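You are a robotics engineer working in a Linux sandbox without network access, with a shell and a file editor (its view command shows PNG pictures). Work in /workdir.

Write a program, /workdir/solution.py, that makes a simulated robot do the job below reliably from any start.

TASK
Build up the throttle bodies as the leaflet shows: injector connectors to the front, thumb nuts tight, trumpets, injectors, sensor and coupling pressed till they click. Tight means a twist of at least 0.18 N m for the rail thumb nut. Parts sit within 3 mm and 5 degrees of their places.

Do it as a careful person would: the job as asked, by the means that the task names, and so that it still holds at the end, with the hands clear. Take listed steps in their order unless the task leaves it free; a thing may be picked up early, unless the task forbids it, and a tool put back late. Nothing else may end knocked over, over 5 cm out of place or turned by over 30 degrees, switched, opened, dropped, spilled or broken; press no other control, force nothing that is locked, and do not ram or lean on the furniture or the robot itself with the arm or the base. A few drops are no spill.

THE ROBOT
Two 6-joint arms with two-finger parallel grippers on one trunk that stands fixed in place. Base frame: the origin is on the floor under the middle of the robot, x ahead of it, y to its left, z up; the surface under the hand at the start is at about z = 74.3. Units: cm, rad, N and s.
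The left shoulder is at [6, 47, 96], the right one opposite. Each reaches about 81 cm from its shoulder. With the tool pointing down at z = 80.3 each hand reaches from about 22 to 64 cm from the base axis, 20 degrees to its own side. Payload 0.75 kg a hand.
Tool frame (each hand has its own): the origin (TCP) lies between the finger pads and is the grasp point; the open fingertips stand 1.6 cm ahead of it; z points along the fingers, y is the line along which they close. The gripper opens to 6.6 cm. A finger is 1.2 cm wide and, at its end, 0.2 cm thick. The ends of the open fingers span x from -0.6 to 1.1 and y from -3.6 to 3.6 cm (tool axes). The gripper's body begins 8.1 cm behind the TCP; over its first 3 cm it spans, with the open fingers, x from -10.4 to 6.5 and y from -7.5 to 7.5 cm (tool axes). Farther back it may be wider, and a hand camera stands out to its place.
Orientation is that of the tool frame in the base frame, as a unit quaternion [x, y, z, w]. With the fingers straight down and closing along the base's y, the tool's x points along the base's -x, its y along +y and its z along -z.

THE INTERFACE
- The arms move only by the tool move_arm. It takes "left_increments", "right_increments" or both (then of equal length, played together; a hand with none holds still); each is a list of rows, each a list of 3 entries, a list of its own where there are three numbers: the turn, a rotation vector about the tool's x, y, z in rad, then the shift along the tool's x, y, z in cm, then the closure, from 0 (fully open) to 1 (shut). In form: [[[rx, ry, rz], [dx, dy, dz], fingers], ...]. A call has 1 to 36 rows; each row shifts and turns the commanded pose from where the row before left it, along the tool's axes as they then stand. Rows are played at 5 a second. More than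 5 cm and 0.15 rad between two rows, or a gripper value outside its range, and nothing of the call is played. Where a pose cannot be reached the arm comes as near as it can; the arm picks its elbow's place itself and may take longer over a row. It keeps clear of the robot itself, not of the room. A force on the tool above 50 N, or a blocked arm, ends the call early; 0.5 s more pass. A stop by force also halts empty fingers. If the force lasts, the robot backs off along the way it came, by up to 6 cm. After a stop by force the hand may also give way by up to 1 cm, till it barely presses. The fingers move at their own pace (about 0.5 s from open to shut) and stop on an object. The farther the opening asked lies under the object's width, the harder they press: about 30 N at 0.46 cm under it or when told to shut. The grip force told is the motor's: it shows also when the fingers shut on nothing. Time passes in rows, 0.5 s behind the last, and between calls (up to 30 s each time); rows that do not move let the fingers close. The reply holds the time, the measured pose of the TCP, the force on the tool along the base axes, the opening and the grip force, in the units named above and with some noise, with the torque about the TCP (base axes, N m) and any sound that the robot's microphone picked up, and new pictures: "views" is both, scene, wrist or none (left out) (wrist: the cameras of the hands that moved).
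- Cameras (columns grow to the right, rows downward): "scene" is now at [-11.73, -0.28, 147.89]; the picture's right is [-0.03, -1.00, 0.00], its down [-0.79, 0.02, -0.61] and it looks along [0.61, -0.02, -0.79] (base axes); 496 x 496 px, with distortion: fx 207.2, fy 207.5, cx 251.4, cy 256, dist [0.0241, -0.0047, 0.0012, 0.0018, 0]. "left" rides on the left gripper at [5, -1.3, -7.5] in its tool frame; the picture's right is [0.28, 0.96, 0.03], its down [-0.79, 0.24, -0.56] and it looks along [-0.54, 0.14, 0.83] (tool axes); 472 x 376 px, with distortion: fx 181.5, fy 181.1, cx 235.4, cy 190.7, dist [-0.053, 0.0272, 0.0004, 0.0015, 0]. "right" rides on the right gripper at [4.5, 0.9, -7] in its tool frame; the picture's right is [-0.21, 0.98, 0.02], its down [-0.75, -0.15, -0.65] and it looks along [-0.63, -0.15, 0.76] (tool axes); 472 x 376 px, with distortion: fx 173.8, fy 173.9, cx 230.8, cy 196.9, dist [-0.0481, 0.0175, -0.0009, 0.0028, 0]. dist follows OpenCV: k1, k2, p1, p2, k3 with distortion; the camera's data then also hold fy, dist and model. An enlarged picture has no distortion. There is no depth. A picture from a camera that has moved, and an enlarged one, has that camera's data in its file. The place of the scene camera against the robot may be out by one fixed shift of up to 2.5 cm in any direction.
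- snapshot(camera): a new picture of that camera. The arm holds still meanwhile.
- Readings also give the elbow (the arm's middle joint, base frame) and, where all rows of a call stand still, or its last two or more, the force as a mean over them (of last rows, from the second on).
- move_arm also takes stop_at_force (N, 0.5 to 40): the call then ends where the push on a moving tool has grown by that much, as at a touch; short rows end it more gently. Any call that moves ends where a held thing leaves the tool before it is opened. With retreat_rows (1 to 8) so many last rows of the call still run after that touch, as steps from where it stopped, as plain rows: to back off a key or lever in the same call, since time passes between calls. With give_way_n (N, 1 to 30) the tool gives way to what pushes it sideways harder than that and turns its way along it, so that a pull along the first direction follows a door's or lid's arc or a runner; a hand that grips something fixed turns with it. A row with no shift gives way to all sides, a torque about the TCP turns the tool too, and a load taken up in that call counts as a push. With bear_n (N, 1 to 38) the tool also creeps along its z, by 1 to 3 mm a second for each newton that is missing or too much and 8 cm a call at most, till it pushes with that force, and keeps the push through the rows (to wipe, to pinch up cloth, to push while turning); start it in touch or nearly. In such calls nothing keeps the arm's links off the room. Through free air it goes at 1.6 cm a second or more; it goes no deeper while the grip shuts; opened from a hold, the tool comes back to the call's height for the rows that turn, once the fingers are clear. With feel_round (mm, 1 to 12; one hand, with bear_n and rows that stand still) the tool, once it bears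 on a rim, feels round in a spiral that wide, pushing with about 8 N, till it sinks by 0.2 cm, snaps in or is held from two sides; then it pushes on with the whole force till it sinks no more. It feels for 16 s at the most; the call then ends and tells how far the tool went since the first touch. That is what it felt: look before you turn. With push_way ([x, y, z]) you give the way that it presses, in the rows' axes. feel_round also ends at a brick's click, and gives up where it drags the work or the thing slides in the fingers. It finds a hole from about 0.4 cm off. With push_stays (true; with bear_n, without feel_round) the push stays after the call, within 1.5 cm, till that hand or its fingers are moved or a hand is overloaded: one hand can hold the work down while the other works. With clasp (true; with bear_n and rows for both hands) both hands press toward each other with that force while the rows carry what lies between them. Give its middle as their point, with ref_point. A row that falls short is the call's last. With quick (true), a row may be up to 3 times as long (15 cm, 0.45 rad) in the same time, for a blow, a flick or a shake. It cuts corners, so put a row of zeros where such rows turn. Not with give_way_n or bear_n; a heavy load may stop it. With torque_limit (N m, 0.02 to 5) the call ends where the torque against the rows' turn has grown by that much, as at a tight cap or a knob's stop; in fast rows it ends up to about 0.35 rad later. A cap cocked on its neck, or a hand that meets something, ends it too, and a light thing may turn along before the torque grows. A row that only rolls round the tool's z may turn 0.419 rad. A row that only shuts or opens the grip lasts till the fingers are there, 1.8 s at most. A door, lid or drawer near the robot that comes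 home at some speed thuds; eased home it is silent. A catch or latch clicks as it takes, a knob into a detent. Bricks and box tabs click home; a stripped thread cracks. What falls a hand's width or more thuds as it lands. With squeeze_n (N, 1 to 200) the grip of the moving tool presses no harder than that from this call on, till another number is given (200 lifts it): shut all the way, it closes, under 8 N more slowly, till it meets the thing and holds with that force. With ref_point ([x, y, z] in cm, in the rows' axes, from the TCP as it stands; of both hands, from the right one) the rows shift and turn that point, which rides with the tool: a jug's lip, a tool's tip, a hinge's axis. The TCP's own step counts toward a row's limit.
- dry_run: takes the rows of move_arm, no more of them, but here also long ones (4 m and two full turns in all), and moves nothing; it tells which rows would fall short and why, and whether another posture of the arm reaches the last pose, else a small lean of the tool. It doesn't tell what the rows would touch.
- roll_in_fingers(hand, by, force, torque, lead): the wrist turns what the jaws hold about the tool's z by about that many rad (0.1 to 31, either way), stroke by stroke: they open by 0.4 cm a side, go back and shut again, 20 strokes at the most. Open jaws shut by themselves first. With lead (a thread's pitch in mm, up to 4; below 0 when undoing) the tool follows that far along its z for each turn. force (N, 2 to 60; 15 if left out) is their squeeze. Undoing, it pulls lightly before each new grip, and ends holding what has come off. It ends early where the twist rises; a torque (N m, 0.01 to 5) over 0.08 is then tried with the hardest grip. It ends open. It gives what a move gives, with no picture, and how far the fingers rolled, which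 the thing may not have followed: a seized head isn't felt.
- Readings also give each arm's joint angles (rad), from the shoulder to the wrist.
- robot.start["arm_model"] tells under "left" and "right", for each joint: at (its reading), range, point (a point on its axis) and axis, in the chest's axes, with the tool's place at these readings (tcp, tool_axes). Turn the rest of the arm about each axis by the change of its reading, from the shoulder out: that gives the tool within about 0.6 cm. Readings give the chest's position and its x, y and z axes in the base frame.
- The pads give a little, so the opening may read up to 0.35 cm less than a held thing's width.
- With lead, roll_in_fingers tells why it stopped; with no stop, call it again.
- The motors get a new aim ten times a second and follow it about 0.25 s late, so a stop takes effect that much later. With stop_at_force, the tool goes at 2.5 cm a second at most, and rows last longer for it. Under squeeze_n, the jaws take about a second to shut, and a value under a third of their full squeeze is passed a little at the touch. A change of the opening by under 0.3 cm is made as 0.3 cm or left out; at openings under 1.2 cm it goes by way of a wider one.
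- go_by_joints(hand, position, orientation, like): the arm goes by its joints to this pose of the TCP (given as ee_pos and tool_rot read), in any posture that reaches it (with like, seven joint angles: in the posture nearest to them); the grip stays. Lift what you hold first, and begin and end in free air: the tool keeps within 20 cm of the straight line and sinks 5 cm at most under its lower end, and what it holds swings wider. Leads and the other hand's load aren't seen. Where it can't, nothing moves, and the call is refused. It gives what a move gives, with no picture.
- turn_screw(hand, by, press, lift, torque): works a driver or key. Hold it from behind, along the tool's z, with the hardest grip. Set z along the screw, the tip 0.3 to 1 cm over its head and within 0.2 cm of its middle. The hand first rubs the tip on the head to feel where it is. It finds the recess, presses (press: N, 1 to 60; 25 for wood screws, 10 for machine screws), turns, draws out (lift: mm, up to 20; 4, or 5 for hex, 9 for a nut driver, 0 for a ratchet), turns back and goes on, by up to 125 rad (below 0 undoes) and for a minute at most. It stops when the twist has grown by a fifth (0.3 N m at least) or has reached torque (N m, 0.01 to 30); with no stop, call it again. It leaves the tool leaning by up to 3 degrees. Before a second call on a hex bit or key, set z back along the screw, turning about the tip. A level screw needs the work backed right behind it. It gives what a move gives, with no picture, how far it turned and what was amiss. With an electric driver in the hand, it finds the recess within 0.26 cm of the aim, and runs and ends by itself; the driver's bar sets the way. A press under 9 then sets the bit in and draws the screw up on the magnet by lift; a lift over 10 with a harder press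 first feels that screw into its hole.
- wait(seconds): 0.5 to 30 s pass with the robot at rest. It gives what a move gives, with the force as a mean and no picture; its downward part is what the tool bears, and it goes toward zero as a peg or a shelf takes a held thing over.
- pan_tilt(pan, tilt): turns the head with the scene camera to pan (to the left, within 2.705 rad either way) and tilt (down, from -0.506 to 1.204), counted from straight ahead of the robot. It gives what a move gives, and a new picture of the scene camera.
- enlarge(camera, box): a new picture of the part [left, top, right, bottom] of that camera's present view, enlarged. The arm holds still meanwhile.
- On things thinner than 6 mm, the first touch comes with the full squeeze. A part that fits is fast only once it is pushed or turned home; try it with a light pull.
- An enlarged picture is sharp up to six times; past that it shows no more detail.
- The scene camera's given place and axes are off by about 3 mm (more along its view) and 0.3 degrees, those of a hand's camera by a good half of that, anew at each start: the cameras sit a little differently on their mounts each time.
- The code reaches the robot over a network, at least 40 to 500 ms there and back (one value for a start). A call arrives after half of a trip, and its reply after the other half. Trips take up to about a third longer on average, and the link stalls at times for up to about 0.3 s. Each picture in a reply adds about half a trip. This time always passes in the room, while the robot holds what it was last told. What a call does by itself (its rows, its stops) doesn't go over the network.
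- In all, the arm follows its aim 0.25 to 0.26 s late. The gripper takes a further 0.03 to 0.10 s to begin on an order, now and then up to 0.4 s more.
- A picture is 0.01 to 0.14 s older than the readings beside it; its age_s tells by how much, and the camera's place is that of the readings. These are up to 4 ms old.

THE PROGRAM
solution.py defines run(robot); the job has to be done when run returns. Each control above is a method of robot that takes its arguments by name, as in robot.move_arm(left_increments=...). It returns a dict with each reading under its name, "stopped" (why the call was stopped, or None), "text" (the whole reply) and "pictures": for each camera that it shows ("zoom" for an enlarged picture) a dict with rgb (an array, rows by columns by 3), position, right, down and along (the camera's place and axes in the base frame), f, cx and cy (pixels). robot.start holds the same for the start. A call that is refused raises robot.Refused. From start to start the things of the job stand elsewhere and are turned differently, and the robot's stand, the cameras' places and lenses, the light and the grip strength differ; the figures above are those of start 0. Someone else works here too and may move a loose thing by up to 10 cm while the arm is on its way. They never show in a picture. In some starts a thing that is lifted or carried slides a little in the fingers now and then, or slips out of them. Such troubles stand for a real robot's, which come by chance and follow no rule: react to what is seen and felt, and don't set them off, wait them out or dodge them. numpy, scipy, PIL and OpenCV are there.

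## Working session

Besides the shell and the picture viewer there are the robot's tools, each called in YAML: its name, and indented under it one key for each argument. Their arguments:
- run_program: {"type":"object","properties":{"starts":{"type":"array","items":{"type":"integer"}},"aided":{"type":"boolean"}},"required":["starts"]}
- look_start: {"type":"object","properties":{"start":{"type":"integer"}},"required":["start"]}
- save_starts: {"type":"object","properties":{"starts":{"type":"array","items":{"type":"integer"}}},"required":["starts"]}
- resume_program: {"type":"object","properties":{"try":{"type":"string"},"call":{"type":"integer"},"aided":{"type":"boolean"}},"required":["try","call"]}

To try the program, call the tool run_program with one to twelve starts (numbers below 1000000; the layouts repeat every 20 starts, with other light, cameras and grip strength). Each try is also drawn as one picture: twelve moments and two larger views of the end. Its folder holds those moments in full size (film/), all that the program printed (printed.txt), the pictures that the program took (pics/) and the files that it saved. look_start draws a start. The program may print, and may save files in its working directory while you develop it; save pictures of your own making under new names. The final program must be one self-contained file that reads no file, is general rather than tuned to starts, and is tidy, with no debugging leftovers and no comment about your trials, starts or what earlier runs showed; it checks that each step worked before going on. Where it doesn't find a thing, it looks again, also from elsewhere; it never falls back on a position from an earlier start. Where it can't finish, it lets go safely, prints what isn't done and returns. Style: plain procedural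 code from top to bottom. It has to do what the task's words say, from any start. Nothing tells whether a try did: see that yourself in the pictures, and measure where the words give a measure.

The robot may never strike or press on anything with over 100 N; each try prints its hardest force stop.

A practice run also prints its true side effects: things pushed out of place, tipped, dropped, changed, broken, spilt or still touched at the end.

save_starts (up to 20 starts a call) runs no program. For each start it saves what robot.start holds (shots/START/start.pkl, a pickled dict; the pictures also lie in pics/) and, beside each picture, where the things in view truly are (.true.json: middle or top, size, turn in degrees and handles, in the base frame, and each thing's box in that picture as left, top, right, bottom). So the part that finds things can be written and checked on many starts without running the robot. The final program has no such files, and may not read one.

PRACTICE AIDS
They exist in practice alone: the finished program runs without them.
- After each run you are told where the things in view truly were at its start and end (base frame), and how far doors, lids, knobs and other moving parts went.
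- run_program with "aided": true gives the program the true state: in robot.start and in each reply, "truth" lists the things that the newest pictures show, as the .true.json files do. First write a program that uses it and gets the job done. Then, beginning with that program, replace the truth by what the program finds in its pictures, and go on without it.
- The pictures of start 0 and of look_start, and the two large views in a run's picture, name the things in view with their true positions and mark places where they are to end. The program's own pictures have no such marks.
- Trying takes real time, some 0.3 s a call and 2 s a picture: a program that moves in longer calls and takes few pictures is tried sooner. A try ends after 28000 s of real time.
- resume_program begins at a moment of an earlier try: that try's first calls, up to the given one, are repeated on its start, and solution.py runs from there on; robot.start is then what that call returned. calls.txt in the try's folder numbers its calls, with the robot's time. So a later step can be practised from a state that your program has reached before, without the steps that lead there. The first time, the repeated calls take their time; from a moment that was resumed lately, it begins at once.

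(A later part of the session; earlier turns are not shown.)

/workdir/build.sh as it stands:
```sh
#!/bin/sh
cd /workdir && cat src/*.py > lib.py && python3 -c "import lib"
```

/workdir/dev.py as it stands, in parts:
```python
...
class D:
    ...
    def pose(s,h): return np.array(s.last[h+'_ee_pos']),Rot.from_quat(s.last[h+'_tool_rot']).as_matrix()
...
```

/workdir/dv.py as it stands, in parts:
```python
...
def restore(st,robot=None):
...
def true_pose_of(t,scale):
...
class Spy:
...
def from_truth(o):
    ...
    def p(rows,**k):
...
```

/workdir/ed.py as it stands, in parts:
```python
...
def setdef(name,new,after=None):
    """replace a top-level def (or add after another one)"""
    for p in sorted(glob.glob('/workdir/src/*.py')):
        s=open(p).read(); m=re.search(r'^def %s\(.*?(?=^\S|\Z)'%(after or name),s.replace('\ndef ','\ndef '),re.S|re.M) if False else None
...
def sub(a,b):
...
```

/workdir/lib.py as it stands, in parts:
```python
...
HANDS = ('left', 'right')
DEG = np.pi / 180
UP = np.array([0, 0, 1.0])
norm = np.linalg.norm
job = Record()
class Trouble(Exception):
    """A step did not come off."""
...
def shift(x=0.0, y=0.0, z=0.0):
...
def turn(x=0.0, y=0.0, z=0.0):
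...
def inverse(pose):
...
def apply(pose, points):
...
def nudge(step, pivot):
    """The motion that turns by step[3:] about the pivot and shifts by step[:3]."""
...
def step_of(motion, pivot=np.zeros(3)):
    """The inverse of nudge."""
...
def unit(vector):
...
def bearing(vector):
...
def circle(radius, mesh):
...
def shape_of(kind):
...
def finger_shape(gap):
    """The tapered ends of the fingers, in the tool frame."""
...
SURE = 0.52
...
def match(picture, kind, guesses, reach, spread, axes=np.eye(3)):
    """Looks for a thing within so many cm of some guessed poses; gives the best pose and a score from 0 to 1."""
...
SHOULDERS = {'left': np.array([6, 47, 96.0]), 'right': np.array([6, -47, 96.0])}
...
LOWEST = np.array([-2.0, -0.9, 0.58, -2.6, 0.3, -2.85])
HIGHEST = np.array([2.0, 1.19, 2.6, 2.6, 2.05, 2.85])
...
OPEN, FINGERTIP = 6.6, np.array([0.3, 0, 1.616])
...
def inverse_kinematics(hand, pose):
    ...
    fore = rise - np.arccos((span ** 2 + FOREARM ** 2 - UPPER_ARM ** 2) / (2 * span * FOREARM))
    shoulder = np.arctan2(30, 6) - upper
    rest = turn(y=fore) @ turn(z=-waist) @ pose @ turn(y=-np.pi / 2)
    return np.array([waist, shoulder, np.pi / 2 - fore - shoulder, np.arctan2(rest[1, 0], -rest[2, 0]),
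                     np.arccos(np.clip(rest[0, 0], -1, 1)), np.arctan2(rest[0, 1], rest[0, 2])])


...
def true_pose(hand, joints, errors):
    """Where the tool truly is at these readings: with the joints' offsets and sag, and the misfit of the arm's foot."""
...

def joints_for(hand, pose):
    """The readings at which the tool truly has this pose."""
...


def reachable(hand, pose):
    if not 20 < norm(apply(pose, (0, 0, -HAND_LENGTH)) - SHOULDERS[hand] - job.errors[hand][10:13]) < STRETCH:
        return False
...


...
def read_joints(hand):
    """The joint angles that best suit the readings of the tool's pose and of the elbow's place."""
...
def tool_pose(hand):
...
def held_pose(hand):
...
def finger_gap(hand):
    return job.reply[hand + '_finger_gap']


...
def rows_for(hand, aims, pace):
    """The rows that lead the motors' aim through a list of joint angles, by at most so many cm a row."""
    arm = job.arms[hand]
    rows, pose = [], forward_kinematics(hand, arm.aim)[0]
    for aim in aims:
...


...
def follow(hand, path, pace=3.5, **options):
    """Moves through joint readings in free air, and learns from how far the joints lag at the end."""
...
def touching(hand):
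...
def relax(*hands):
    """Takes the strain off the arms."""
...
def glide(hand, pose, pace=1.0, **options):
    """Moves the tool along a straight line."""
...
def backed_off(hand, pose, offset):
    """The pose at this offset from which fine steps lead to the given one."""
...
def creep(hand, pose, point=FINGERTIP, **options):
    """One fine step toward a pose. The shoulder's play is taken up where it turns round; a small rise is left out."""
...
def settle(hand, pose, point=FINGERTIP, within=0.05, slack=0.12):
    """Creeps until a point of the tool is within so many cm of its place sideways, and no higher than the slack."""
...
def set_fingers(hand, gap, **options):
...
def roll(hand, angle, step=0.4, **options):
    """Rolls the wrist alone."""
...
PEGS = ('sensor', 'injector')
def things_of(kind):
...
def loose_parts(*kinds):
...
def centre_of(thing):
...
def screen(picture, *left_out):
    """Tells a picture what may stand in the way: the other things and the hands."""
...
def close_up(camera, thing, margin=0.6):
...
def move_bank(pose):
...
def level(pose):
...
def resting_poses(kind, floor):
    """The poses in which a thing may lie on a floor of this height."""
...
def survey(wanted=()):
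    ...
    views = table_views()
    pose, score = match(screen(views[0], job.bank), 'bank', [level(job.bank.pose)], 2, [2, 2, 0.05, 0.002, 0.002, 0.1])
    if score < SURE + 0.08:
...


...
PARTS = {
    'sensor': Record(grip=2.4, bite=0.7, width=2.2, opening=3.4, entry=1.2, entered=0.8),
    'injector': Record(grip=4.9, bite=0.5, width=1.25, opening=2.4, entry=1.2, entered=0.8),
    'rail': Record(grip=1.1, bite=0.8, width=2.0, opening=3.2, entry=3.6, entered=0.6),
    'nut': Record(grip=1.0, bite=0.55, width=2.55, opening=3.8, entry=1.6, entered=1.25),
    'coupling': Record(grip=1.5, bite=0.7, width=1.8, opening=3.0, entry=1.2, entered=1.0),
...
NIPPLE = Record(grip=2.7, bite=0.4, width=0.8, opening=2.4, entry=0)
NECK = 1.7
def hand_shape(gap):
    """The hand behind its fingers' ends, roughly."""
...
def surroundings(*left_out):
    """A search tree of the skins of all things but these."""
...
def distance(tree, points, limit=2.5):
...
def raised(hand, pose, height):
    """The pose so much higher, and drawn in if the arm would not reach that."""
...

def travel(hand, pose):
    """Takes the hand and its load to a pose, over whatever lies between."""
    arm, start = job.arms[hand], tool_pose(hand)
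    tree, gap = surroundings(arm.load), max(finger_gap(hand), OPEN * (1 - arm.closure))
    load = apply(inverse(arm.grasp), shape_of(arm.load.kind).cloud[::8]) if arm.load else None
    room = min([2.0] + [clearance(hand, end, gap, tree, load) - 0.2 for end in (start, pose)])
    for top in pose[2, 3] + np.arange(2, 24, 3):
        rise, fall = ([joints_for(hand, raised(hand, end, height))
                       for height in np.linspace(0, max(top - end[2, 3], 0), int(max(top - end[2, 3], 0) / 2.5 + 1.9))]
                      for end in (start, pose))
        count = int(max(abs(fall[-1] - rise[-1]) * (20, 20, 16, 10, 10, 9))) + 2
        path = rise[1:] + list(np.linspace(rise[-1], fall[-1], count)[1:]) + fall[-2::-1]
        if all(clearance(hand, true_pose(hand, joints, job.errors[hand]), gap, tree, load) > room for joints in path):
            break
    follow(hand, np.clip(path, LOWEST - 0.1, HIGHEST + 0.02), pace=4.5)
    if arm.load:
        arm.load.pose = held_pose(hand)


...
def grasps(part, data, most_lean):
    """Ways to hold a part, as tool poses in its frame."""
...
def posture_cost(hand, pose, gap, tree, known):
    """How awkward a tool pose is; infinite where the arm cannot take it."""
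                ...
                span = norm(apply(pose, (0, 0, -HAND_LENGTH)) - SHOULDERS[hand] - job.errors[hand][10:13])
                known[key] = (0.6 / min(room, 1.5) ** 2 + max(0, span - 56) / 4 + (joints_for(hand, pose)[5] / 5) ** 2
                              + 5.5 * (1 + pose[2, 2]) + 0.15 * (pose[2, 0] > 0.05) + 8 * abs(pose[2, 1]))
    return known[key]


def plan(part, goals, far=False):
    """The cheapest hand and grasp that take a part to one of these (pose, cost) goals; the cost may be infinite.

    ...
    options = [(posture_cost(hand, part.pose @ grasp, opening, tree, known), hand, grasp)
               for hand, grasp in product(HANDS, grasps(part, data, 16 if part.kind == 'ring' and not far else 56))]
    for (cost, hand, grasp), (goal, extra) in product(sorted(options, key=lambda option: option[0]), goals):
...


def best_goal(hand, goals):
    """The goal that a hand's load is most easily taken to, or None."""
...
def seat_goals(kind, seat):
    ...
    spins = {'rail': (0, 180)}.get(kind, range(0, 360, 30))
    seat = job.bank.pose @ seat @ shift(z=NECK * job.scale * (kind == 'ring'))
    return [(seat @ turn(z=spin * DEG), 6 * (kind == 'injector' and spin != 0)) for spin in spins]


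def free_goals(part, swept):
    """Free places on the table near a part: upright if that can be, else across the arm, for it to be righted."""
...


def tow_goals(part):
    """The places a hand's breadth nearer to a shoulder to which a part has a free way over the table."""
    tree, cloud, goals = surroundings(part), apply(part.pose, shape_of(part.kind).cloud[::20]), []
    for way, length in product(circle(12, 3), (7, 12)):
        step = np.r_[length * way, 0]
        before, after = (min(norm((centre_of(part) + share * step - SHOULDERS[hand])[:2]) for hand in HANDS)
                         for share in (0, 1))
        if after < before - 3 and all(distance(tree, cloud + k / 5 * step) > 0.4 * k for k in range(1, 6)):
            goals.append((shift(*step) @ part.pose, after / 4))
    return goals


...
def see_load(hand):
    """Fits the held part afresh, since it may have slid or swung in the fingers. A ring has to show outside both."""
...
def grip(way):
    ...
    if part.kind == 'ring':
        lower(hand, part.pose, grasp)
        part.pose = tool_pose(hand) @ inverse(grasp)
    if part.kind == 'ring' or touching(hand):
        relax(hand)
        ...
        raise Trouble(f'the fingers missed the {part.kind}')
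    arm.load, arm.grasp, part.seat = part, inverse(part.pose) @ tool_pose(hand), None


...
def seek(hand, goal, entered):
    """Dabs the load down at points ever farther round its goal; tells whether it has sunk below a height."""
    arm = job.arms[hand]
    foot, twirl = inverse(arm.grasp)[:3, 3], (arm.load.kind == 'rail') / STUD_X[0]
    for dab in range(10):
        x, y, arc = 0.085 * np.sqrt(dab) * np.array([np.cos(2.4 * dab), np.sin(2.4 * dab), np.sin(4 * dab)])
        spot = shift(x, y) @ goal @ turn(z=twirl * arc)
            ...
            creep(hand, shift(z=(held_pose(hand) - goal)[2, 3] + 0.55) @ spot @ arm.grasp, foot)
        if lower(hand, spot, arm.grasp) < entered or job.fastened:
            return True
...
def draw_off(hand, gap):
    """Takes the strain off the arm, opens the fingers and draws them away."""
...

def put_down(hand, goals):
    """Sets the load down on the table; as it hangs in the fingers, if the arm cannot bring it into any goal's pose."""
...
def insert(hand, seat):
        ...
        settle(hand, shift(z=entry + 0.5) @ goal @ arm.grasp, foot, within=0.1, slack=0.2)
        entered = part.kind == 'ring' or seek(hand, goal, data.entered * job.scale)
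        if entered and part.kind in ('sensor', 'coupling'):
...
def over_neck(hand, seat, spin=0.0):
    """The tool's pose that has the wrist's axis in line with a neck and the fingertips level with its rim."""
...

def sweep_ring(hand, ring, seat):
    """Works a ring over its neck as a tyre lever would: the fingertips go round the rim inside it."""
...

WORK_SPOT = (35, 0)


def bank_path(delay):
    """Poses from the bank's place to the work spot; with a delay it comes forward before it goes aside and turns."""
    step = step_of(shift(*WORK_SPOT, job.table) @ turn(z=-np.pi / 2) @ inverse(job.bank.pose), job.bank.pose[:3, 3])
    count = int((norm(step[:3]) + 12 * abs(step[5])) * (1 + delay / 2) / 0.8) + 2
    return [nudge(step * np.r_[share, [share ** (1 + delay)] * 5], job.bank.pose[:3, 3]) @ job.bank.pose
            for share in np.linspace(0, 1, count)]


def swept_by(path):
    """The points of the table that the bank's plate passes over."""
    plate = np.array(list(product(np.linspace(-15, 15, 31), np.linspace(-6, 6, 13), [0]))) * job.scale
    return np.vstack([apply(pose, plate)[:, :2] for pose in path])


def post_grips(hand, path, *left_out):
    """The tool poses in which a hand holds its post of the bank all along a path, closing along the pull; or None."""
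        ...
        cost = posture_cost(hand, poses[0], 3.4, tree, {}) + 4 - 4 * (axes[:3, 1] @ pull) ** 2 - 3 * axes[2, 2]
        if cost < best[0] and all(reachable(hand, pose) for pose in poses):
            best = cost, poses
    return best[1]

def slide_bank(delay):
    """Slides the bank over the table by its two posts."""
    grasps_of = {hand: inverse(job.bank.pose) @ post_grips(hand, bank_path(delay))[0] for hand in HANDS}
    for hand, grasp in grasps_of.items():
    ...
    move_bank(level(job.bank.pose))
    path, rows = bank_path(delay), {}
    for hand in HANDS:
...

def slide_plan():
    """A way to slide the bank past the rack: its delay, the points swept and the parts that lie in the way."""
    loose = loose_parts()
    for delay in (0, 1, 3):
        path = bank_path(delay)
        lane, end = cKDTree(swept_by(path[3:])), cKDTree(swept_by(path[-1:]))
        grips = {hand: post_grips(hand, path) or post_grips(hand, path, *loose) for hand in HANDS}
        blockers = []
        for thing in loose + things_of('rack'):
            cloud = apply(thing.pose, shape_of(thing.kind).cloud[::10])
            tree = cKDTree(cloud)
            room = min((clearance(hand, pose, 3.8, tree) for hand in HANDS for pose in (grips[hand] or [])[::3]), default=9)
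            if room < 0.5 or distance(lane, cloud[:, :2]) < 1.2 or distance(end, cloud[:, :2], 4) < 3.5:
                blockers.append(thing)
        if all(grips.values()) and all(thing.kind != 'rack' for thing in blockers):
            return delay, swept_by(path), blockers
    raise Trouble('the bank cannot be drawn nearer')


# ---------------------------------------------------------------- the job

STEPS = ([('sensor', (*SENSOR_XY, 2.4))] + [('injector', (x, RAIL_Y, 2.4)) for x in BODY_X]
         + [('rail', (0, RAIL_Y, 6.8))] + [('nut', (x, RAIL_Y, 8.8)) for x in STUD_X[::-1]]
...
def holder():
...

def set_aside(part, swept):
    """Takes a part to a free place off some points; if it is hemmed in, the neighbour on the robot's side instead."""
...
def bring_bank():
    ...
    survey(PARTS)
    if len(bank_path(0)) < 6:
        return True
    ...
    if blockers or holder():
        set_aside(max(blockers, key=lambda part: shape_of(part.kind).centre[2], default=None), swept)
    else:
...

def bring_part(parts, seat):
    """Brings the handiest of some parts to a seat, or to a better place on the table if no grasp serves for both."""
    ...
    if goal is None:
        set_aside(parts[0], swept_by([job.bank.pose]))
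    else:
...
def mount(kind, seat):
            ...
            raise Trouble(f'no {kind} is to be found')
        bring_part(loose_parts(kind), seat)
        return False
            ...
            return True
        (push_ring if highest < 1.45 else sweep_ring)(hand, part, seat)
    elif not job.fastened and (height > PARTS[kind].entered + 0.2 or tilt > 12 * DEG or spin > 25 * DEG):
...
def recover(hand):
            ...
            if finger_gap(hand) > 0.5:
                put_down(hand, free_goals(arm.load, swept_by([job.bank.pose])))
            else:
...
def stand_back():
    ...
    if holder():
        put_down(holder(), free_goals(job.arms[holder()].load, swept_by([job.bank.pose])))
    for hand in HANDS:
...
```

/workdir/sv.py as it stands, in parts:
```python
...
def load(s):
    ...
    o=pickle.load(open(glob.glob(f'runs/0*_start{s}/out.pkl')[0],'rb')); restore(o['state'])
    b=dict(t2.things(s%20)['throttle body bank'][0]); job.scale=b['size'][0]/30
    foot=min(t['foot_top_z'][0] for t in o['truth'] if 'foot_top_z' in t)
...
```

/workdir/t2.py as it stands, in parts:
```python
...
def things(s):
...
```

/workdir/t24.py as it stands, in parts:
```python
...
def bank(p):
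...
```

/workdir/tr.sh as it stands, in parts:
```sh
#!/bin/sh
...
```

View /workdir/tmp/a.png

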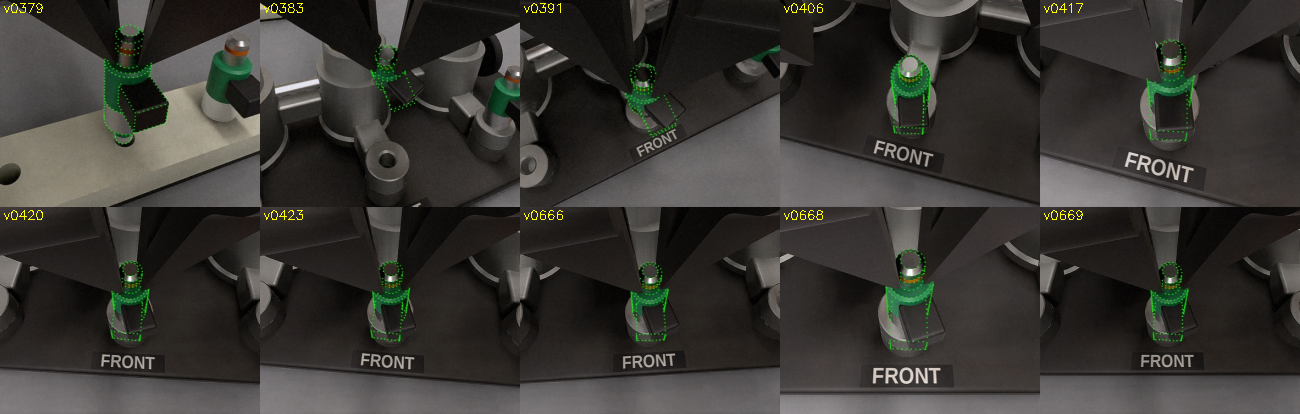

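```bash
cd /workdir; python3 - <<'E'
import re,glob,numpy as np
for d in sorted(glob.glob('/workdir/runs/0*/trace.txt')):
    out=[]
    for l in open(d):
        if 'SITS injector' in l: out.append(l.split()[-1]+'@'+re.search(r'\[(.*?)\]',l).group(1).split()[-1][:3])
        if 'push_home>roll' in l: out.append('R')
        if 'injector p' in l and 'snap' in l: out.append('snap')
        if 'injector p' in l and 'pop' in l: out.append('pop')
        if 'MARK' in l and out and out[-1]!='|': out.append('|')
    if out: print(d.split('/')[3],' '.join(out)[:140])
E
grep -h "SEE see_load . injector" runs/0{39,42}*/trace.txt | awk '{gsub(/[\[\]]/," "); if ($9*$9+$10*$10>25) print}' | head
```

```text
020_start18 snap snap snap
030_start103 0.7@2.3 R snap -0.8@2.2 | snap 0.2@2.3 | snap -2.6@2.3 |
030_start115 -1.7@2.4 R snap 0.8@2.1 | 2.0@2.3 R snap 0.4@2.1 | -1.3@2.4 snap -1.6@2.2 |
039_start200 -0.8@2.6 R snap 0.3@2.3 | 0.8@2.6 snap 0.5@2.4 | -0.8@2.6 snap -0.4@2.4 |
039_start204 -1.8@2.3 R snap -0.7@2.1 | 1.1@2.5 snap 1.3@2.4 | -2.9@2.5 R snap -0.4@2.4 |
039_start206 -1.5@2.5 snap -0.9@2.3 | 1.9@2.4 R snap -0.6@2.3 |
039_start207 -2.4@2.3 R snap 0.2@2.3 | 4.6@2.4 R snap 0.4@2.4 | -2.5@2.5 R snap 0.4@2.4 |
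039_start211 0.0@2.3 snap -0.3@2.1 | -0.6@2.4 snap -2.3@2.2 | -8.9@2.3 R R snap 0.3@2.3 |
039_start217 2.9@2.3 R snap -0.3@2.3 | 2.0@2.4 snap 0.6@2.4 | snap 0.5@2.4 |
042_start221 -0.7@2.3 snap -0.3@2.3 | -0.5@2.4 R R R R -4.7@2.4 R R R R -1.9@2.3 | snap 0.3@2.3 |
042_start222 -1.0@2.4 snap -0.7@2.2 | 1.9@2.3 snap 0.1@2.3 | -0.7@2.5 R snap 0.7@2.4 |
042_start224 0.1@2.4 snap -0.6@2.3 | 0.3@2.4 snap 0.8@2.3 | -0.5@2.5 snap -0.8@2.5 |
042_start226 -4.2@2.3 R snap 0.8@2.1 | snap 10.7@2.1 R R R 17.3@2.2 R R R R 17.1@2.2 R 17.0@2.2 R 17.2@2.2 R 17.2@2.2 R R R 17.1@2.2 R 17.3@2.2 R 17.2@2.
042_start231 0.3@2.2 snap -0.2@2.1 | 2.2@2.3 R snap -2.4@2.2 | 0.4@2.3 R snap -1.4@2.2 |
042_start233 -1.2@2.2 snap -0.4@2.1 | 6.8@2.4 R snap 0.2@2.2 | snap 0.6@2.2 |
042_start236 4.0@2.5 R snap 0.2@2.3 | 1.1@2.5 snap -0.2@2.3 | -5.5@2.5 R snap -1.1@2.4 |
042_start237 snap -0.8@2.4 | snap 0.9@2.4 | snap -1.3@2.5 |
255 SEE see_load l injector   0.24 -0.14  0.31  3.98  3.86 -1.11  q 0.74
546 SEE see_load r injector   0.25 -0.09  0.03  2.63 -4.84  7.98  q 0.71
383 SEE see_load l injector    0.97  -0.65   0.08 -19.38 -29.77  -2.23  q 0.54
250 SEE see_load l injector  -0.24  0.18  0.14  4.63  4.92 -4.43  q 0.75
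```

```bash
cd /workdir && ./tr.sh 042_start236 788 880 '>sc|relax|glide|survey' | grep -E "see_bank|insert>travel" | cut -c1-110 | head -8; cat > t44.py <<'E'
from dv import *
L=pickle.load(open('runs/042_start226/log.pkl','rb')); restore(L['states']['1'][1]); q={x[0]:x for x in L['q']}
m=pickle.load(open('runs/042_start226/m0379.pkl','rb')); a=job.arms['left']; a.load=min(loose_parts('injector'),key=lambda p:norm(p.pose[:2,3]-m.pose[:2,3])); a.grasp=inverse(m.pose)@m.tool; a.closure=1
lib.tool_pose=lambda h:m.tool; lib.finger_gap=lambda h:.7
def fol(h,path,**k):
    print([tuple((inverse(job.bank.pose)@true_pose(h,j,job.errors[h])@inverse(a.grasp))[:3,3].round(1).tolist()) for j in path])
lib.follow=fol; lib.travel('left',true_pose('left',q[380][4],job.errors['left']))
E
python3 t44.py; rm tmp/a.png; python3 mont.py tmp/a.png 3 0.8 $(for n in $(grep "SEE see_bank" runs/042_start236/trace.txt | awk '$1>=790 && $1<990{print $1}' | sed -n '1p;11p;14p'); do printf "runs/042_start236/v%04d.jpg " $n; done)
```

```text
793 insert>travel r short trumpet p[-7.06 2.1 9.57] [0.5 -0.7] yaw120.0 F[2 3 2] gap5.27 g33.0 T-0.05 
794 SEE see_bank r bank [-0.41 0.49 0.31 0.52 -0.05 -0.15] q 0.36
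805 insert>travel r short trumpet p[-7.17 2.03 9.88] [1.2 -0.5] yaw119.9 F[1 3 4] gap5.27 g33.5 T0.0 
806 SEE see_bank r bank [-0.38 0.51 0.19 0.71 -0.13 -0.42] q 0.37
817 insert>travel r short trumpet p[-7.25 2.1 9.61] [1.3 -0.3] yaw120.0 F[2 3 3] gap5.27 g33.3 T-0.03 
818 SEE see_bank r bank [-0.37 0.49 0.34 0.5 0.53 -0.34] q 0.38
829 insert>travel r short trumpet p[-7.14 2.06 9.69] [0.8 -0.7] yaw119.8 F[2 2 3] gap5.27 g33.5 T-0.03 
830 SEE see_bank r bank [-0.41 0.5 0.36 0.38 0.21 -0.63] q 0.38
[(-8.0, 22.1, 3.9), (-8.0, 22.1, 5.7), (-8.0, 22.1, 7.5), (-6.8, 20.6, 7.5), (-5.8, 19.0, 7.5), (-4.8, 17.3, 7.5), (-3.8, 15.7, 7.6), (-3.0, 13.9, 7.6), (-2.3, 12.2, 7.6), (-1.6, 10.4, 7.6), (-1.1, 8.5, 7.6), (-0.6, 6.7, 7.6), (-0.3, 4.8, 7.6), (0.0, 2.9, 7.5), (0.2, 1.0, 7.5), (0.3, -0.9, 7.5), (0.3, -2.8, 7.4), (0.3, -2.8, 5.4)]
```

View /workdir/tmp/a.png

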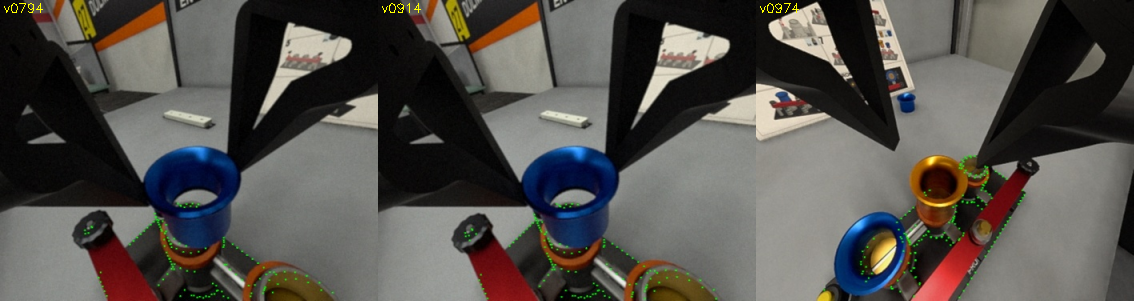

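```bash
cd /workdir && cat > e1.py <<'E'
from ed import *
setdef('travel','''
def travel(hand, pose):
    """Takes the hand and its load to a pose: up, over whatever lies between, and down."""
    arm, start = job.arms[hand], tool_pose(hand)
    tree, gap = surroundings(arm.load), max(finger_gap(hand), OPEN * (1 - arm.closure))
    load = apply(inverse(arm.grasp), shape_of(arm.load.kind).cloud[::8]) if arm.load else None
    for top in pose[2, 3] + np.arange(2, 24, 2):
        rise, fall = ([joints_for(hand, raised(hand, end, height))
                       for height in np.linspace(0, max(top - end[2, 3], 0), int(max(top - end[2, 3], 0) / 2.5 + 1.9))]
                      for end in (start, pose))
        across = np.linspace(rise[-1], fall[-1], int(max(abs(fall[-1] - rise[-1]) * (24, 24, 16, 10, 10, 9))) + 2)
        if all(clearance(hand, true_pose(hand, joints, job.errors[hand]), gap, tree, load) > 2.3 for joints in across):
            break
    follow(hand, np.clip(rise[1:] + list(across) + fall[::-1], LOWEST - 0.1, HIGHEST + 0.02), pace=4.5)
    if arm.load:
        arm.load.pose = held_pose(hand)
''')
setdef('clearance','''
def deck_room(hand, points):
    """How far points keep from the robot's deck."""
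    x, _, z = (points - shoulder(hand)).T
    return np.maximum(x - 13.5, z + 12).min()


def clearance(hand, pose, gap, tree, load=None):
    """How much room the hand has to spare: to the things, the table and the robot's deck."""
    fingers, body = apply(pose, finger_shape(round(gap, 1)).cloud[::5]), apply(pose, hand_shape(gap).cloud)
    if load is not None:
        fingers = np.vstack([fingers, apply(pose, load)])
    return min(distance(tree, fingers), distance(tree, body, 3.3) - 0.8, body[:, 2].min() - job.table - 0.6,
               deck_room(hand, np.vstack([fingers, body])) - 0.8)
''')
setdef('shoulder','''
def shoulder(hand):
    """Where a shoulder truly is."""
    return SHOULDERS[hand] + job.errors[hand][10:13]
''',after='joints_for')
import re,glob
for p in glob.glob('/workdir/src/*.py'):
    s=open(p).read(); s=s.replace("- SHOULDERS[hand] - job.errors[hand][10:13]","- shoulder(hand)"); open(p,'w').write(s)
sub('''    shoulder = np.arctan2(30, 6) - upper
''','''    lift = np.arctan2(30, 6) - upper
''')
sub("[waist, shoulder, np.pi / 2 - fore - shoulder,","[waist, lift, np.pi / 2 - fore - lift,")
setdef('see_bank','''
def bank_in(view):
    """The bank's pose and score in a picture of the head camera."""
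    return match(screen(view, job.bank), 'bank', [level(job.bank.pose)], 2, [2, 2, 0.05, 0.002, 0.002, 0.1])


def see_bank(hand):
    """Fits the bank afresh, as this hand's camera has it. If that shows little of it, the head's has to agree."""
    pose, score = match(close_up(hand, job.bank), 'bank', [level(job.bank.pose)], 1.2, [1, 1, 0.5, 0.02, 0.02, 0.05])
    if score < SURE - 0.1:
        seen, score = bank_in(close_up('scene', job.bank))
        if score < SURE - 0.1 or norm((seen - pose)[:2, 3]) > 1.2:
            raise Trouble('the bank is not where it was')
    move_bank(pose)
''')
sub("pose, score = match(screen(views[0], job.bank), 'bank', [level(job.bank.pose)], 2, [2, 2, 0.05, 0.002, 0.002, 0.1])","pose, score = bank_in(views[0])")
setdef('lower','''
def lower(hand, goal, grasp, least=-0.6):
    """Lowers a frame that rides with the tool toward a pose until it bears on something; gives its height there."""
    heights = [np.inf, np.inf]
    while True:
        heights.append((tool_pose(hand) @ inverse(grasp) - goal)[2, 3])
        if heights[-3] - heights[-1] < 0.12 or heights[-1] < least or touching(hand):
            return heights[-1]
        creep(hand, shift(z=heights[-1] - 0.35) @ goal @ grasp, inverse(grasp)[:3, 3])
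''')
sub('''    """Dabs the load down at points ever farther round its goal; tells whether it has sunk below a height."""
''','''    """Dabs the load down at points ever farther round its goal; tells whether it has sunk below a height.

    An injector stops short of home, as it cannot be turned any more once it has clicked.
    """
''')
sub("if lower(hand, spot, arm.grasp) < entered or job.fastened:","if lower(hand, spot, arm.grasp, 0.6 if arm.load.kind == 'injector' else -0.6) < entered or job.fastened:")
# bank
sub("WORK_SPOT = (35, 0)\n","WORK_SPOT = np.array([25.5, -4.5])  # from the point between the shoulders\n")
setdef('bank_path','''
def bank_path(delay):
    """Poses from the bank's place to the work spot; with a delay it comes forward before it goes aside and turns."""
    goal = shift(*(shoulder('left') + shoulder('right'))[:2] / 2 + WORK_SPOT, job.table) @ turn(z=-np.pi / 2)
    step = step_of(goal @ inverse(job.bank.pose), job.bank.pose[:3, 3])
    count = int((norm(step[:3]) + 12 * abs(step[5])) * (1 + delay / 2) / 0.8) + 2
    return [nudge(step * np.r_[share, [share ** (1 + delay)] * 5], job.bank.pose[:3, 3]) @ job.bank.pose
            for share in np.linspace(0, 1, count)]


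def first_leg(path):
    """A long way is cut into legs, between which the hands take hold afresh."""
    return path[:int(len(path) / np.ceil(len(path) / 26))]
''')
sub('''        if cost < best[0] and all(reachable(hand, pose) for pose in poses):
            best = cost, poses
''','''        free = deck_room(hand, apply(poses[-1], hand_shape(3.8).cloud)) > 1.5
        if cost < best[0] and free and all(reachable(hand, pose) for pose in poses):
            best = cost, poses
''')
sub("post_grips(hand, bank_path(delay))[0]","post_grips(hand, first_leg(bank_path(delay)))[0]")
sub("path, rows = bank_path(delay), {}","path, rows = first_leg(bank_path(delay)), {}")
setdef('slide_plan','''
def slide_plan():
    """A way to slide the bank past the rack: its delay, the points swept and the parts that lie in the way."""
    loose = loose_parts()
    for delay in (0, 1, 3):
        path = bank_path(delay)
        lane, end = cKDTree(swept_by(path[3:])), cKDTree(swept_by(path[-1:]))
        grips = {hand: post_grips(hand, first_leg(path)) or post_grips(hand, first_leg(path), *loose) for hand in HANDS}
        if not all(grips.values()):
            continue
        blockers = []
        for thing in loose + things_of('rack'):
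            cloud = apply(thing.pose, shape_of(thing.kind).cloud[::10])
            room = min(clearance(hand, pose, 3.8, cKDTree(cloud)) for hand in HANDS for pose in grips[hand][::3])
            if room < 0.5 or distance(lane, cloud[:, :2]) < 1.2 or distance(end, cloud[:, :2], 4) < 3.5:
                blockers.append(thing)
        if all(thing.kind != 'rack' for thing in blockers):
            return delay, swept_by(path), blockers
    raise Trouble('the bank cannot be drawn nearer')
''')
sub("if len(bank_path(0)) < 6:","if len(bank_path(0)) < 5:")
# rings
sub('''    seat = job.bank.pose @ seat @ shift(z=NECK * job.scale * (kind == 'ring'))
    return [(seat @ turn(z=spin * DEG), 6 * (kind == 'injector' and spin != 0)) for spin in spins]''','''    return [(job.bank.pose @ seat @ turn(z=spin * DEG), 6 * (kind == 'injector' and spin != 0)) for spin in spins]''')
sub("entered = part.kind == 'ring' or seek(hand, goal, data.entered * job.scale)","entered = seek(hand, goal, data.entered * job.scale)")
sub("def plan(part, goals, far=False):","def plan(part, goals, hands=HANDS, far=False):")
sub("for hand, grasp in product(HANDS, grasps(part, data,","for hand, grasp in product(hands, grasps(part, data,")
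setdef('sweep_ring','''
def sweep_ring(hand, pose):
    """Works a ring over its neck as a tyre lever would: the fingertips go round on the rim inside it."""
    settle(hand, shift(z=0.35) @ pose, within=0.1)
    set_fingers(hand, 3.3 * job.scale)
    lower(hand, pose, np.eye(4), -0.2)
    relax(hand)
    for angle in (-2.4, 2.4, 0):
        roll(hand, angle - read_joints(hand)[5], step=0.3)
    draw_off(hand, 2.2)


def place_ring(hand, seat):
    """Brings the held ring onto its neck."""
    ring = job.arms[hand].load
    travel(hand, backed_off(hand, over_neck(hand, seat), 2 * UP))
    see_bank(hand)
    see_load(hand)
    ring.seat = seat @ shift(z=NECK * job.scale)
    settle(hand, shift(z=1) @ over_neck(hand, seat), within=0.15, slack=0.3)
    sweep_ring(hand, over_neck(hand, seat))


def centre_ring(hand, ring, seat):
    """Reaches into a ring that lies askew on its neck, draws it to the middle and works it over the rim."""
    pose = over_neck(hand, seat)
    inside = shift(*np.clip(centre_of(ring) - apply(pose, FINGERTIP), -1.5, 1.5)[:2]) @ pose
    job.arms[hand].closure = 1 - PARTS['ring'].opening / OPEN
    glide(hand, backed_off(hand, inside, 3 * UP))
    settle(hand, shift(z=1.6) @ inside, within=0.2, slack=0.3)
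    settle(hand, shift(z=0.55) @ inside, within=0.3)
    sweep_ring(hand, pose)
''')
sub("(push_ring if highest < 1.45 else sweep_ring)","(push_ring if highest < 1.45 else centre_ring)")
sub('''        lower(hand, part.pose, grasp)
        part.pose = tool_pose(hand) @ inverse(grasp)
''','''        lower(hand, part.pose, grasp)
''')
sub('''    arm.load, arm.grasp, part.seat = part, inverse(part.pose) @ tool_pose(hand), None
''','''    arm.load, part.seat = part, None
    arm.grasp = grasp if part.kind == 'ring' else inverse(part.pose) @ tool_pose(hand)
''')
setdef('bring_ring','''
def bring_ring(rings, seat):
    """Brings the handiest ring to a neck, by a hand that reaches that from straight above; or else nearer to one."""
    hands = [hand for hand in HANDS if reachable(hand, shift(z=1) @ over_neck(hand, seat))]
    if not hands:
        raise Trouble('no hand reaches the neck')
    if not holder():
        best = min((plan(ring, [(ring.pose, 0)], hands) for ring in rings), key=lambda option: option.cost)
        if best.cost < np.inf:
            pick(best)
    if holder() in hands and job.arms[holder()].load.kind == 'ring':
        place_ring(holder(), seat)
    else:
        set_aside(min(rings, key=lambda ring: norm(centre_of(ring) - shoulder(hands[-1]))), hands=hands)
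''',after='bring_part')
sub("        bring_part(loose_parts(kind), seat)","        (bring_ring if kind == 'ring' else bring_part)(loose_parts(kind), seat)")
sub("        set_aside(parts[0], swept_by([job.bank.pose]))","        set_aside(parts[0], hands=[nearest_hand((job.bank.pose @ seat)[:3, 3])])")
setdef('nearest_hand','''
def nearest_hand(point, hands=HANDS):
    return min(hands, key=lambda hand: norm(shoulder(hand)[:2] - point[:2]))
''',after='shoulder')
setdef('free_goals','''
def free_goals(part, shunned=(), hands=HANDS):
    """Free places on the table near a part and some hands: upright if that can be, else lying across the arm."""
    rests = [pose for pose in resting_poses(part.kind, job.table) if pose[2, 2] < 0.9 or part.kind not in PEGS]
    rests = [max(rests, key=lambda pose: pose[2, 2]), min(rests, key=lambda pose: abs(pose[2, 2]))]
    ground, goals = cKDTree(surroundings(part).data[::3, :2]), []
    lane = cKDTree(np.vstack([swept_by([job.bank.pose]), *shunned]))
    for rest in rests[:1 if part.pose[2, 2] > 0.7 else 2]:
        lying, some = rest[2, 2] < 0.9, []
        if lying and abs(part.pose[2, 2]) < 0.7:
            rest = rest @ turn(z=bearing(rest[2]) - bearing(part.pose[2]))
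        for x, y, spin in product(range(27, 60, 4), range(-58, 59, 4), range(0, 360, 30)):
            pose = shift(x, y) @ turn(z=spin * DEG) @ rest
            line = shoulder(nearest_hand((x, y), hands))[:2] - (x, y)
            outline = apply(pose, shape_of(part.kind).cloud[::60])[:, :2]
            if 28 < norm(line) < 63 and distance(ground, outline, 4) > 3.5 and distance(lane, outline, 6) > 5:
                cost = norm(centre_of(part)[:2] - (x, y)) / 30 + ((norm(line) - 43) / 20) ** 2
                cost += max(0, norm(shoulder(nearest_hand(centre_of(part)))[:2] - (x, y)) - 62) / 4
                some.append((pose, cost + lying * (8 + 6 * abs(unit(line) @ pose[:2, 2]))))
        goals += sorted(some, key=lambda goal: goal[1])[:72]
    return goals
''')
setdef('set_aside','''
def set_aside(part, shunned=(), hands=HANDS):
    """Takes a part to a free place; if it is hemmed in, a neighbour on the robot's side instead."""
    if not holder():
        goals, place = free_goals(part, shunned, hands), centre_of(part)[:2]
        best = plan(part, goals)
        if best.cost == np.inf:
            best = plan(part, tow_goals(part) if part.kind == 'ring' else goals, far=True)
            if best.cost < np.inf and part.kind == 'ring':
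                return tow(best)
        lane = place + np.arange(20)[:, None] * unit(shoulder(nearest_hand(place))[:2] - place)
        for other in sorted(loose_parts(), key=lambda thing: norm(centre_of(thing)[:2] - lane[6])):
            near = norm(centre_of(other)[:2] - lane[6]) < shape_of(other.kind).radius + 14
            if best.cost == np.inf and near and other is not part:
                shunned, hands = [*shunned, lane], HANDS
                best = plan(other, free_goals(other, shunned))
        if best.cost == np.inf:
            raise Trouble(f'no hand gets hold of the {part.kind}')
        pick(best)
    put_down(holder(), shunned, hands)
''')
sub("def put_down(hand, goals):","def put_down(hand, shunned=(), hands=HANDS):")
sub('''    arm = job.arms[hand]
    as_held =''','''    arm, goals = job.arms[hand], free_goals(job.arms[hand].load, shunned, hands)
    as_held =''')
sub("default=None), swept)","default=None), [swept])")
sub("put_down(hand, free_goals(arm.load, swept_by([job.bank.pose])))","put_down(hand)")
sub("put_down(holder(), free_goals(job.arms[holder()].load, swept_by([job.bank.pose])))","put_down(holder())")
sub('''        before, after = (min(norm((centre_of(part) + share * step - SHOULDERS[hand])[:2]) for hand in HANDS)
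                         for share in (0, 1))
        if after < before - 3 and all(distance(tree, cloud + k / 5 * step) > 0.4 * k for k in range(1, 6)):
            goals.append((shift(*step) @ part.pose, after / 4))''','''        gain = norm(line) - norm(line - step[:2])
        if gain > 3 and all(distance(tree, cloud + k / 5 * step) > 0.4 * k for k in range(1, 6)):
            goals.append((shift(*step) @ part.pose, 3 - gain / 4))''')
sub('''    for way, length in product(circle(12, 3), (7, 12)):''','''    line = (shoulder(nearest_hand(centre_of(part))) - centre_of(part))[:2]
    for way, length in product(circle(12, 3), (7, 12)):''')
E
python3 e1.py && ./build.sh && cat > t35.py <<'E'
from sv import *
import sys
o,T,q=load(102); out=[]
def ln(P): return f'{np.degrees(np.arccos(min(1,-P[2,2]))):.0f}'
def tow(w): out.append(f' TOW.{w.hand[0]}{ln(w.part.pose@w.grasp)}/{norm(w.goal[:2,3]-w.part.pose[:2,3]):.0f}'); w.part.pose=w.goal
def pick(w):
    part,h,g=w.part,w.hand,w.grasp; out.append(' NIP'*(w.data is NIPPLE)); a=job.arms[h]; a.load=part; a.grasp=g; job.reply[h+'_finger_gap']=w.data.width; out.append(f" {part.kind[:2]}.{h[0]}{ln(part.pose@g)}")
def put_down(h,sh=(),hands=HANDS):
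    a=job.arms[h]; g=best_goal(h,free_goals(a.load,sh,hands)); out.append(f"/{norm(g[:2,3]-a.load.pose[:2,3]):.0f}"+'L'*int(g[2,2]<.9)); a.load.pose=g; a.load=None
def insert(h,seat):
    a=job.arms[h]; a.load.seat=seat; out.append('SPIN'*bool(a.load.kind=='injector' and seat[0,0]<.99)); a.load=None; move_bank(job.bank.pose); out.append('')
def slide(d):
    leg=first_leg(bank_path(d)); out.append(f' [d{d} '+','.join(ln(post_grips(h,leg)[0]) for h in HANDS)+']'); move_bank(leg[-1])
lib.tow=tow; lib.pick=pick; lib.put_down=put_down; lib.insert=lib.place_ring=insert; lib.slide_bank=slide; lib.survey=lambda *a:None
for s in map(int,sys.argv[1:]):
    by=t2.things(s); b=by['throttle body bank'][0]; job.scale=b['size'][0]/30; job.bank=Record(kind='bank',pose=true_pose_of(b,job.scale),seat=np.eye(4))
    job.bank.pose=shift(*(job.errors['left']+job.errors['right'])[10:13]/2)@job.bank.pose; job.table=job.bank.pose[2,3]
    from_truth(dict(bank=b,truth=[t for L in by.values() for t in L])); t0=time.time(); out.clear()
    try:
        for _ in range(14):
            if bring_bank(): break
        for kind,place in STEPS:
            seat=shift(*np.array(place)*job.scale); ps=[p for p in things_of(kind) if p.seat is None]
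            for _ in range(6*bool(ps)):
                (bring_ring if kind=='ring' else bring_part)(ps,seat)
                if not out[-1]: break
    except Trouble as e: out.append(' !'+str(e))
    print(s,re.sub(r' [a-z]{2}\.[lr](0|8|16)(?= |$)','',''.join(out)),round(time.time()-t0),flush=True)
E
cat > pl.sh <<'E'
#!/bin/bash
cd /workdir; rm -f tmp/p_*.txt; for g in "0 1 2 3 4 5 6 7 8 9" "10 11 12 13 14 15 16 17 18 19"; do python3 t35.py $g > "tmp/p_${g// /_}.txt" 2>&1 & done; wait; cat tmp/p_*.txt | sort -n | cut -c1-200
E
chmod +x pl.sh; ./pl.sh
```

```text
0  ri.l0/18 ri.r0/28 [d0 32,16] [d0 16,0] in.l24 nu.l32 9
1  sh.r8/19 co.l0/6 ri.l0/30 [d0 8,32] [d0 8,40] nu.l24 TOW.r40/7 12
2  ri.r0/16 [d0 16,16] nu.l24 co.l16/23L co.l24/0L co.l24/0L co.l24/0L co.l24/0L co.l24/0L sh.r24 11
3  ri.l0/22 ri.r0/21 [d0 16,40] [d0 16,24] nu.l24 12
4  co.l0/12 ri.r0/26 [d0 8,24] [d0 48,8] NIP ra.l32/32 nu.l24 12
5  co.l0/6 [d0 32,0] [d0 16,32] nu.l24 8
6  co.r0/38L ri.r0/23 [d0 56,0] [d0 40,8] in.l24 in.l24 in.l32SPIN nu.l24 co.r32 10
7  co.l8/16 ra.l0/8 nu.l0/3 ri.r0/25 [d0 56,0] [d0 16,16] in.l24 nu.l24 11
8  nu.l0/8 ri.r0/29 [d0 24,24] [d0 24,16] nu.l24 10
9  co.l0/8 ri.r0/13 [d0 32,32] [d0 40,8] in.l24 nu.l24 TOW.r24/12 8
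10  ri.r0/20 [d0 24,24] [d0 16,8] nu.l24 TOW.r32/12 10
11  ra.l0/6 ri.r0/9 [d0 24,24] [d0 24,8] nu.l24 lo.r8/14 TOW.r32/12 10
12  ri.l8/18 [d0 40,24] [d0 16,16] in.l24 nu.l24 TOW.r32/12 sh.r24 8
13  co.l0/17 ri.r0/19 ri.r0/17 [d0 40,16] [d0 32,8] in.l24SPIN ra.r32 nu.l24 12
14  co.l0/11 co.l0/0 co.l0/0 co.l0/0 co.l0/0 co.l0/0 co.l0/0 co.l0/0 co.l0/0 co.l0/0 co.l0/0 co.l0/0 co.l0/0 co.l0/0 ra.l0/16 ra.l0/0 ra.l0/0 ra.l0/0 ra.l0/0 ra.l0/0 co.l0/0 co.l0/0 co.l0/0 co.l0/0 co
15  ri.r0/24 [d0 24,32] [d0 16,24] ra.l24 nu.l24 11
16  ra.l8/16 [d0 24,48] [d0 16,24] nu.l24 lo.r0/9 TOW.r32/7 sh.r32 8
17  co.l0/8 [d0 32,24] [d0 16,16] nu.l24 lo.r8/12 TOW.r24/12 TOW.r40/12 10
18  nu.l0/3 ri.r0/26 [d0 40,16] [d0 32,16] nu.l24 co.l40 TOW.r24/12 11
19  ri.l0/27 ri.r16/15 [d0 8,32] [d0 16,24] nu.l24/26 co.l32 12
```

```bash
cd /workdir && cat > t45.py <<'E'
import sys; S=sys.argv[1]; sys.argv=['',S]; exec(open('t35.py').read())
for t in job.things:
    if t.seat is None or t.kind=='bank': print(t.kind,centre_of(t),t.pose[:3,2])
if S=='2':
  part=of('coupling')[0]; tree=surroundings(part)
  for h in ['left']:
    for g in grasps(part,PARTS['coupling'],56):
        P=part.pose@g; c=posture_cost(h,P,3,tree,{})
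        if g[2,2]<-.4: print(h,ln(P),ln(g),reachable(h,P),round(clearance(h,P,3,tree),2),round(c,1),min(posture_cost(h,G@g,2.6,tree,{}) for G,_ in free_goals(part) if G[2,2]>.9),joints_for(h,P))
E
python3 t45.py 2 | cut -c1-200
```

```text
2  ri.r0/16 [d0 16,16] nu.l24 co.l16/23L co.l24/0L co.l24/0L co.l24/0L co.l24/0L co.l24/0L sh.r24 11
bank [31.5 -4.5 79.9] [0. 0. 1.]
coupling [47.   -2.   75.71] [ 0.59 -0.81  0.  ]
rack [59.17 28.11 75.74] [0. 0. 1.]
left 24 66 False 2.5 inf inf [-0.88  1.37  0.23  0.03  1.96 -3.08]
left 32 58 False 2.41 inf inf [-0.88  1.39  0.23  0.04  2.08 -3.07]
left 40 50 False 1.8 inf inf [-0.89  1.41  0.23  0.05  2.2  -3.07]
left 48 42 False 0.57 inf 5.567713875816431 [-0.89  1.43  0.23  0.06  2.31 -3.07]
left 56 34 False -0.88 inf 2.0339915920009255 [-0.89  1.46  0.23  0.07  2.43 -3.06]
```

```bash
cd /workdir && cat > e1.py <<'E'
from ed import *
sub("        set_aside(parts[0], hands=[nearest_hand((job.bank.pose @ seat)[:3, 3])])","        set_aside(parts[0])")
sub('''            if 28 < norm(line) < 63 and distance(ground, outline, 4) > 3.5 and distance(lane, outline, 6) > 5:
                cost = norm(centre_of(part)[:2] - (x, y)) / 30 + ((norm(line) - 43) / 20) ** 2
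                cost += max(0, norm(shoulder(nearest_hand(centre_of(part)))[:2] - (x, y)) - 62) / 4
''','''            if 28 < norm(line) < 63 and distance(ground, outline, 4) > 3.5 and distance(lane, outline, 6) > 5:
                cost = norm(place - (x, y)) / 30 + ((norm(line) - 43) / 20) ** 2
                cost += max(56, norm(line), norm(shoulder(nearest_hand(place))[:2] - (x, y))) - 56
''')
sub("ground, goals = cKDTree(surroundings(part).data[::3, :2]), []","ground, place, goals = cKDTree(surroundings(part).data[::3, :2]), centre_of(part)[:2], []")
sub('''                known[key] = (0.6 / min(room, 1.5) ** 2 + max(0, span - 56) / 4 + (joints_for(hand, pose)[5] / 5) ** 2
                              + 5.5 * (1 + pose[2, 2]) + 0.15 * (pose[2, 0] > 0.05) + 8 * abs(pose[2, 1]))''','''                known[key] = (0.6 / min(room, 1.5) ** 2 + max(0, span - 55.5) ** 2 / 5 + 5.5 * (1 + pose[2, 2])
                              + (joints_for(hand, pose)[5] / 5) ** 2 + 0.15 * (pose[2, 0] > 0.05) + 8 * abs(pose[2, 1]))''')
sub('''            return delay, swept_by(path), blockers''','''            hands = [apply(pose, hand_shape(3.8).cloud) for hand in HANDS for pose in grips[hand][::3]]
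            return delay, [swept_by(path)] + [cloud[cloud[:, 2] < job.table + 8, :2] for cloud in hands], blockers''')
sub("default=None), [swept])","default=None), swept)")
E
python3 e1.py && ./build.sh && ./pl.sh
```

```text
0  ri.l0/19 ri.r0/28 [d0 32,16] [d0 16,0] in.l24 in.l24 nu.l32 10
1  sh.r8/19 co.l0/6 ri.l0/30 [d0 8,40] [d0 8,40] in.l24 nu.l32 TOW.r40/7 11
2  ri.r0/16 [d0 16,16] in.l24 nu.l32 co.l16/3L co.l16/0L co.l16/0L co.l16/0L co.l16/0L co.l16/0L sh.r24 14
3  ri.l0/22 ri.r0/25 [d0 16,40] [d0 16,24] in.l24 nu.l32 11
4  co.l0/12 ri.r0/26 [d0 40,24] [d0 48,8] in.l24 NIP ra.l32/18 nu.l32 lo.r24 12
5  co.l0/16 [d0 32,0] [d0 16,32] in.l24 nu.l32 8
6  co.r0/38L ri.r0/23 [d0 56,0] [d0 40,8] se.l24 in.l24 in.l24 in.l32 nu.l32 co.r32 9
7  co.l8/16 ra.l0/8 nu.l0/15 ri.r0/25 [d0 56,0] [d0 16,16] in.l24 in.l24 nu.l32 11
8  nu.l0/8 ri.r0/29 [d0 24,24] [d0 24,16] in.l24 nu.l32 10
9  co.l0/9 ri.r0/17 [d0 32,32] [d0 40,8] se.l24 in.l24 nu.l32 TOW.r24/12 8
10  ri.r0/20 [d0 24,24] [d0 16,8] in.l24 nu.l32 TOW.r40/12 9
11  ra.l0/6 ri.r0/9 [d0 24,24] [d0 24,8] in.l24 nu.l32 lo.r8/14 TOW.r32/7 12
12  ri.l8/20 [d0 40,24] [d0 16,16] in.l24 nu.l32 TOW.r40/7 TOW.r24/12 sh.r24 9
13  co.l0/17 ri.r0/19 ri.r0/17 [d0 40,16] [d0 32,8] in.l24 in.l24SPIN ra.r32 nu.l32 10
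14  co.l8/18 ri.r0/10 [d0 56,24] [d0 24,16] in.l24 in.l24 in.l32SPIN nu.l32 lo.r8/15 TOW.r32/7 11
15  ri.r0/29 [d0 24,32] [d0 16,24] in.l24 ra.l24 nu.l32 9
16  sh.r8/13 ra.l8/16 [d0 24,56] [d0 16,24] in.l24 in.l24 nu.l32 TOW.r32/12 sh.r40 9
17  co.l0/11 [d0 32,24] [d0 16,16] in.l24 nu.l32 lo.r8/12 TOW.r24/12 TOW.r40/12 sh.r24 11
18  nu.l0/8 ri.r0/26 [d0 40,16] [d0 32,16] in.l24 nu.l32 co.l40 TOW.r32/12 10
19  ri.l0/27 ri.r16/15 [d0 8,32] [d0 16,24] in.l24 nu.l32 co.l32 11
```

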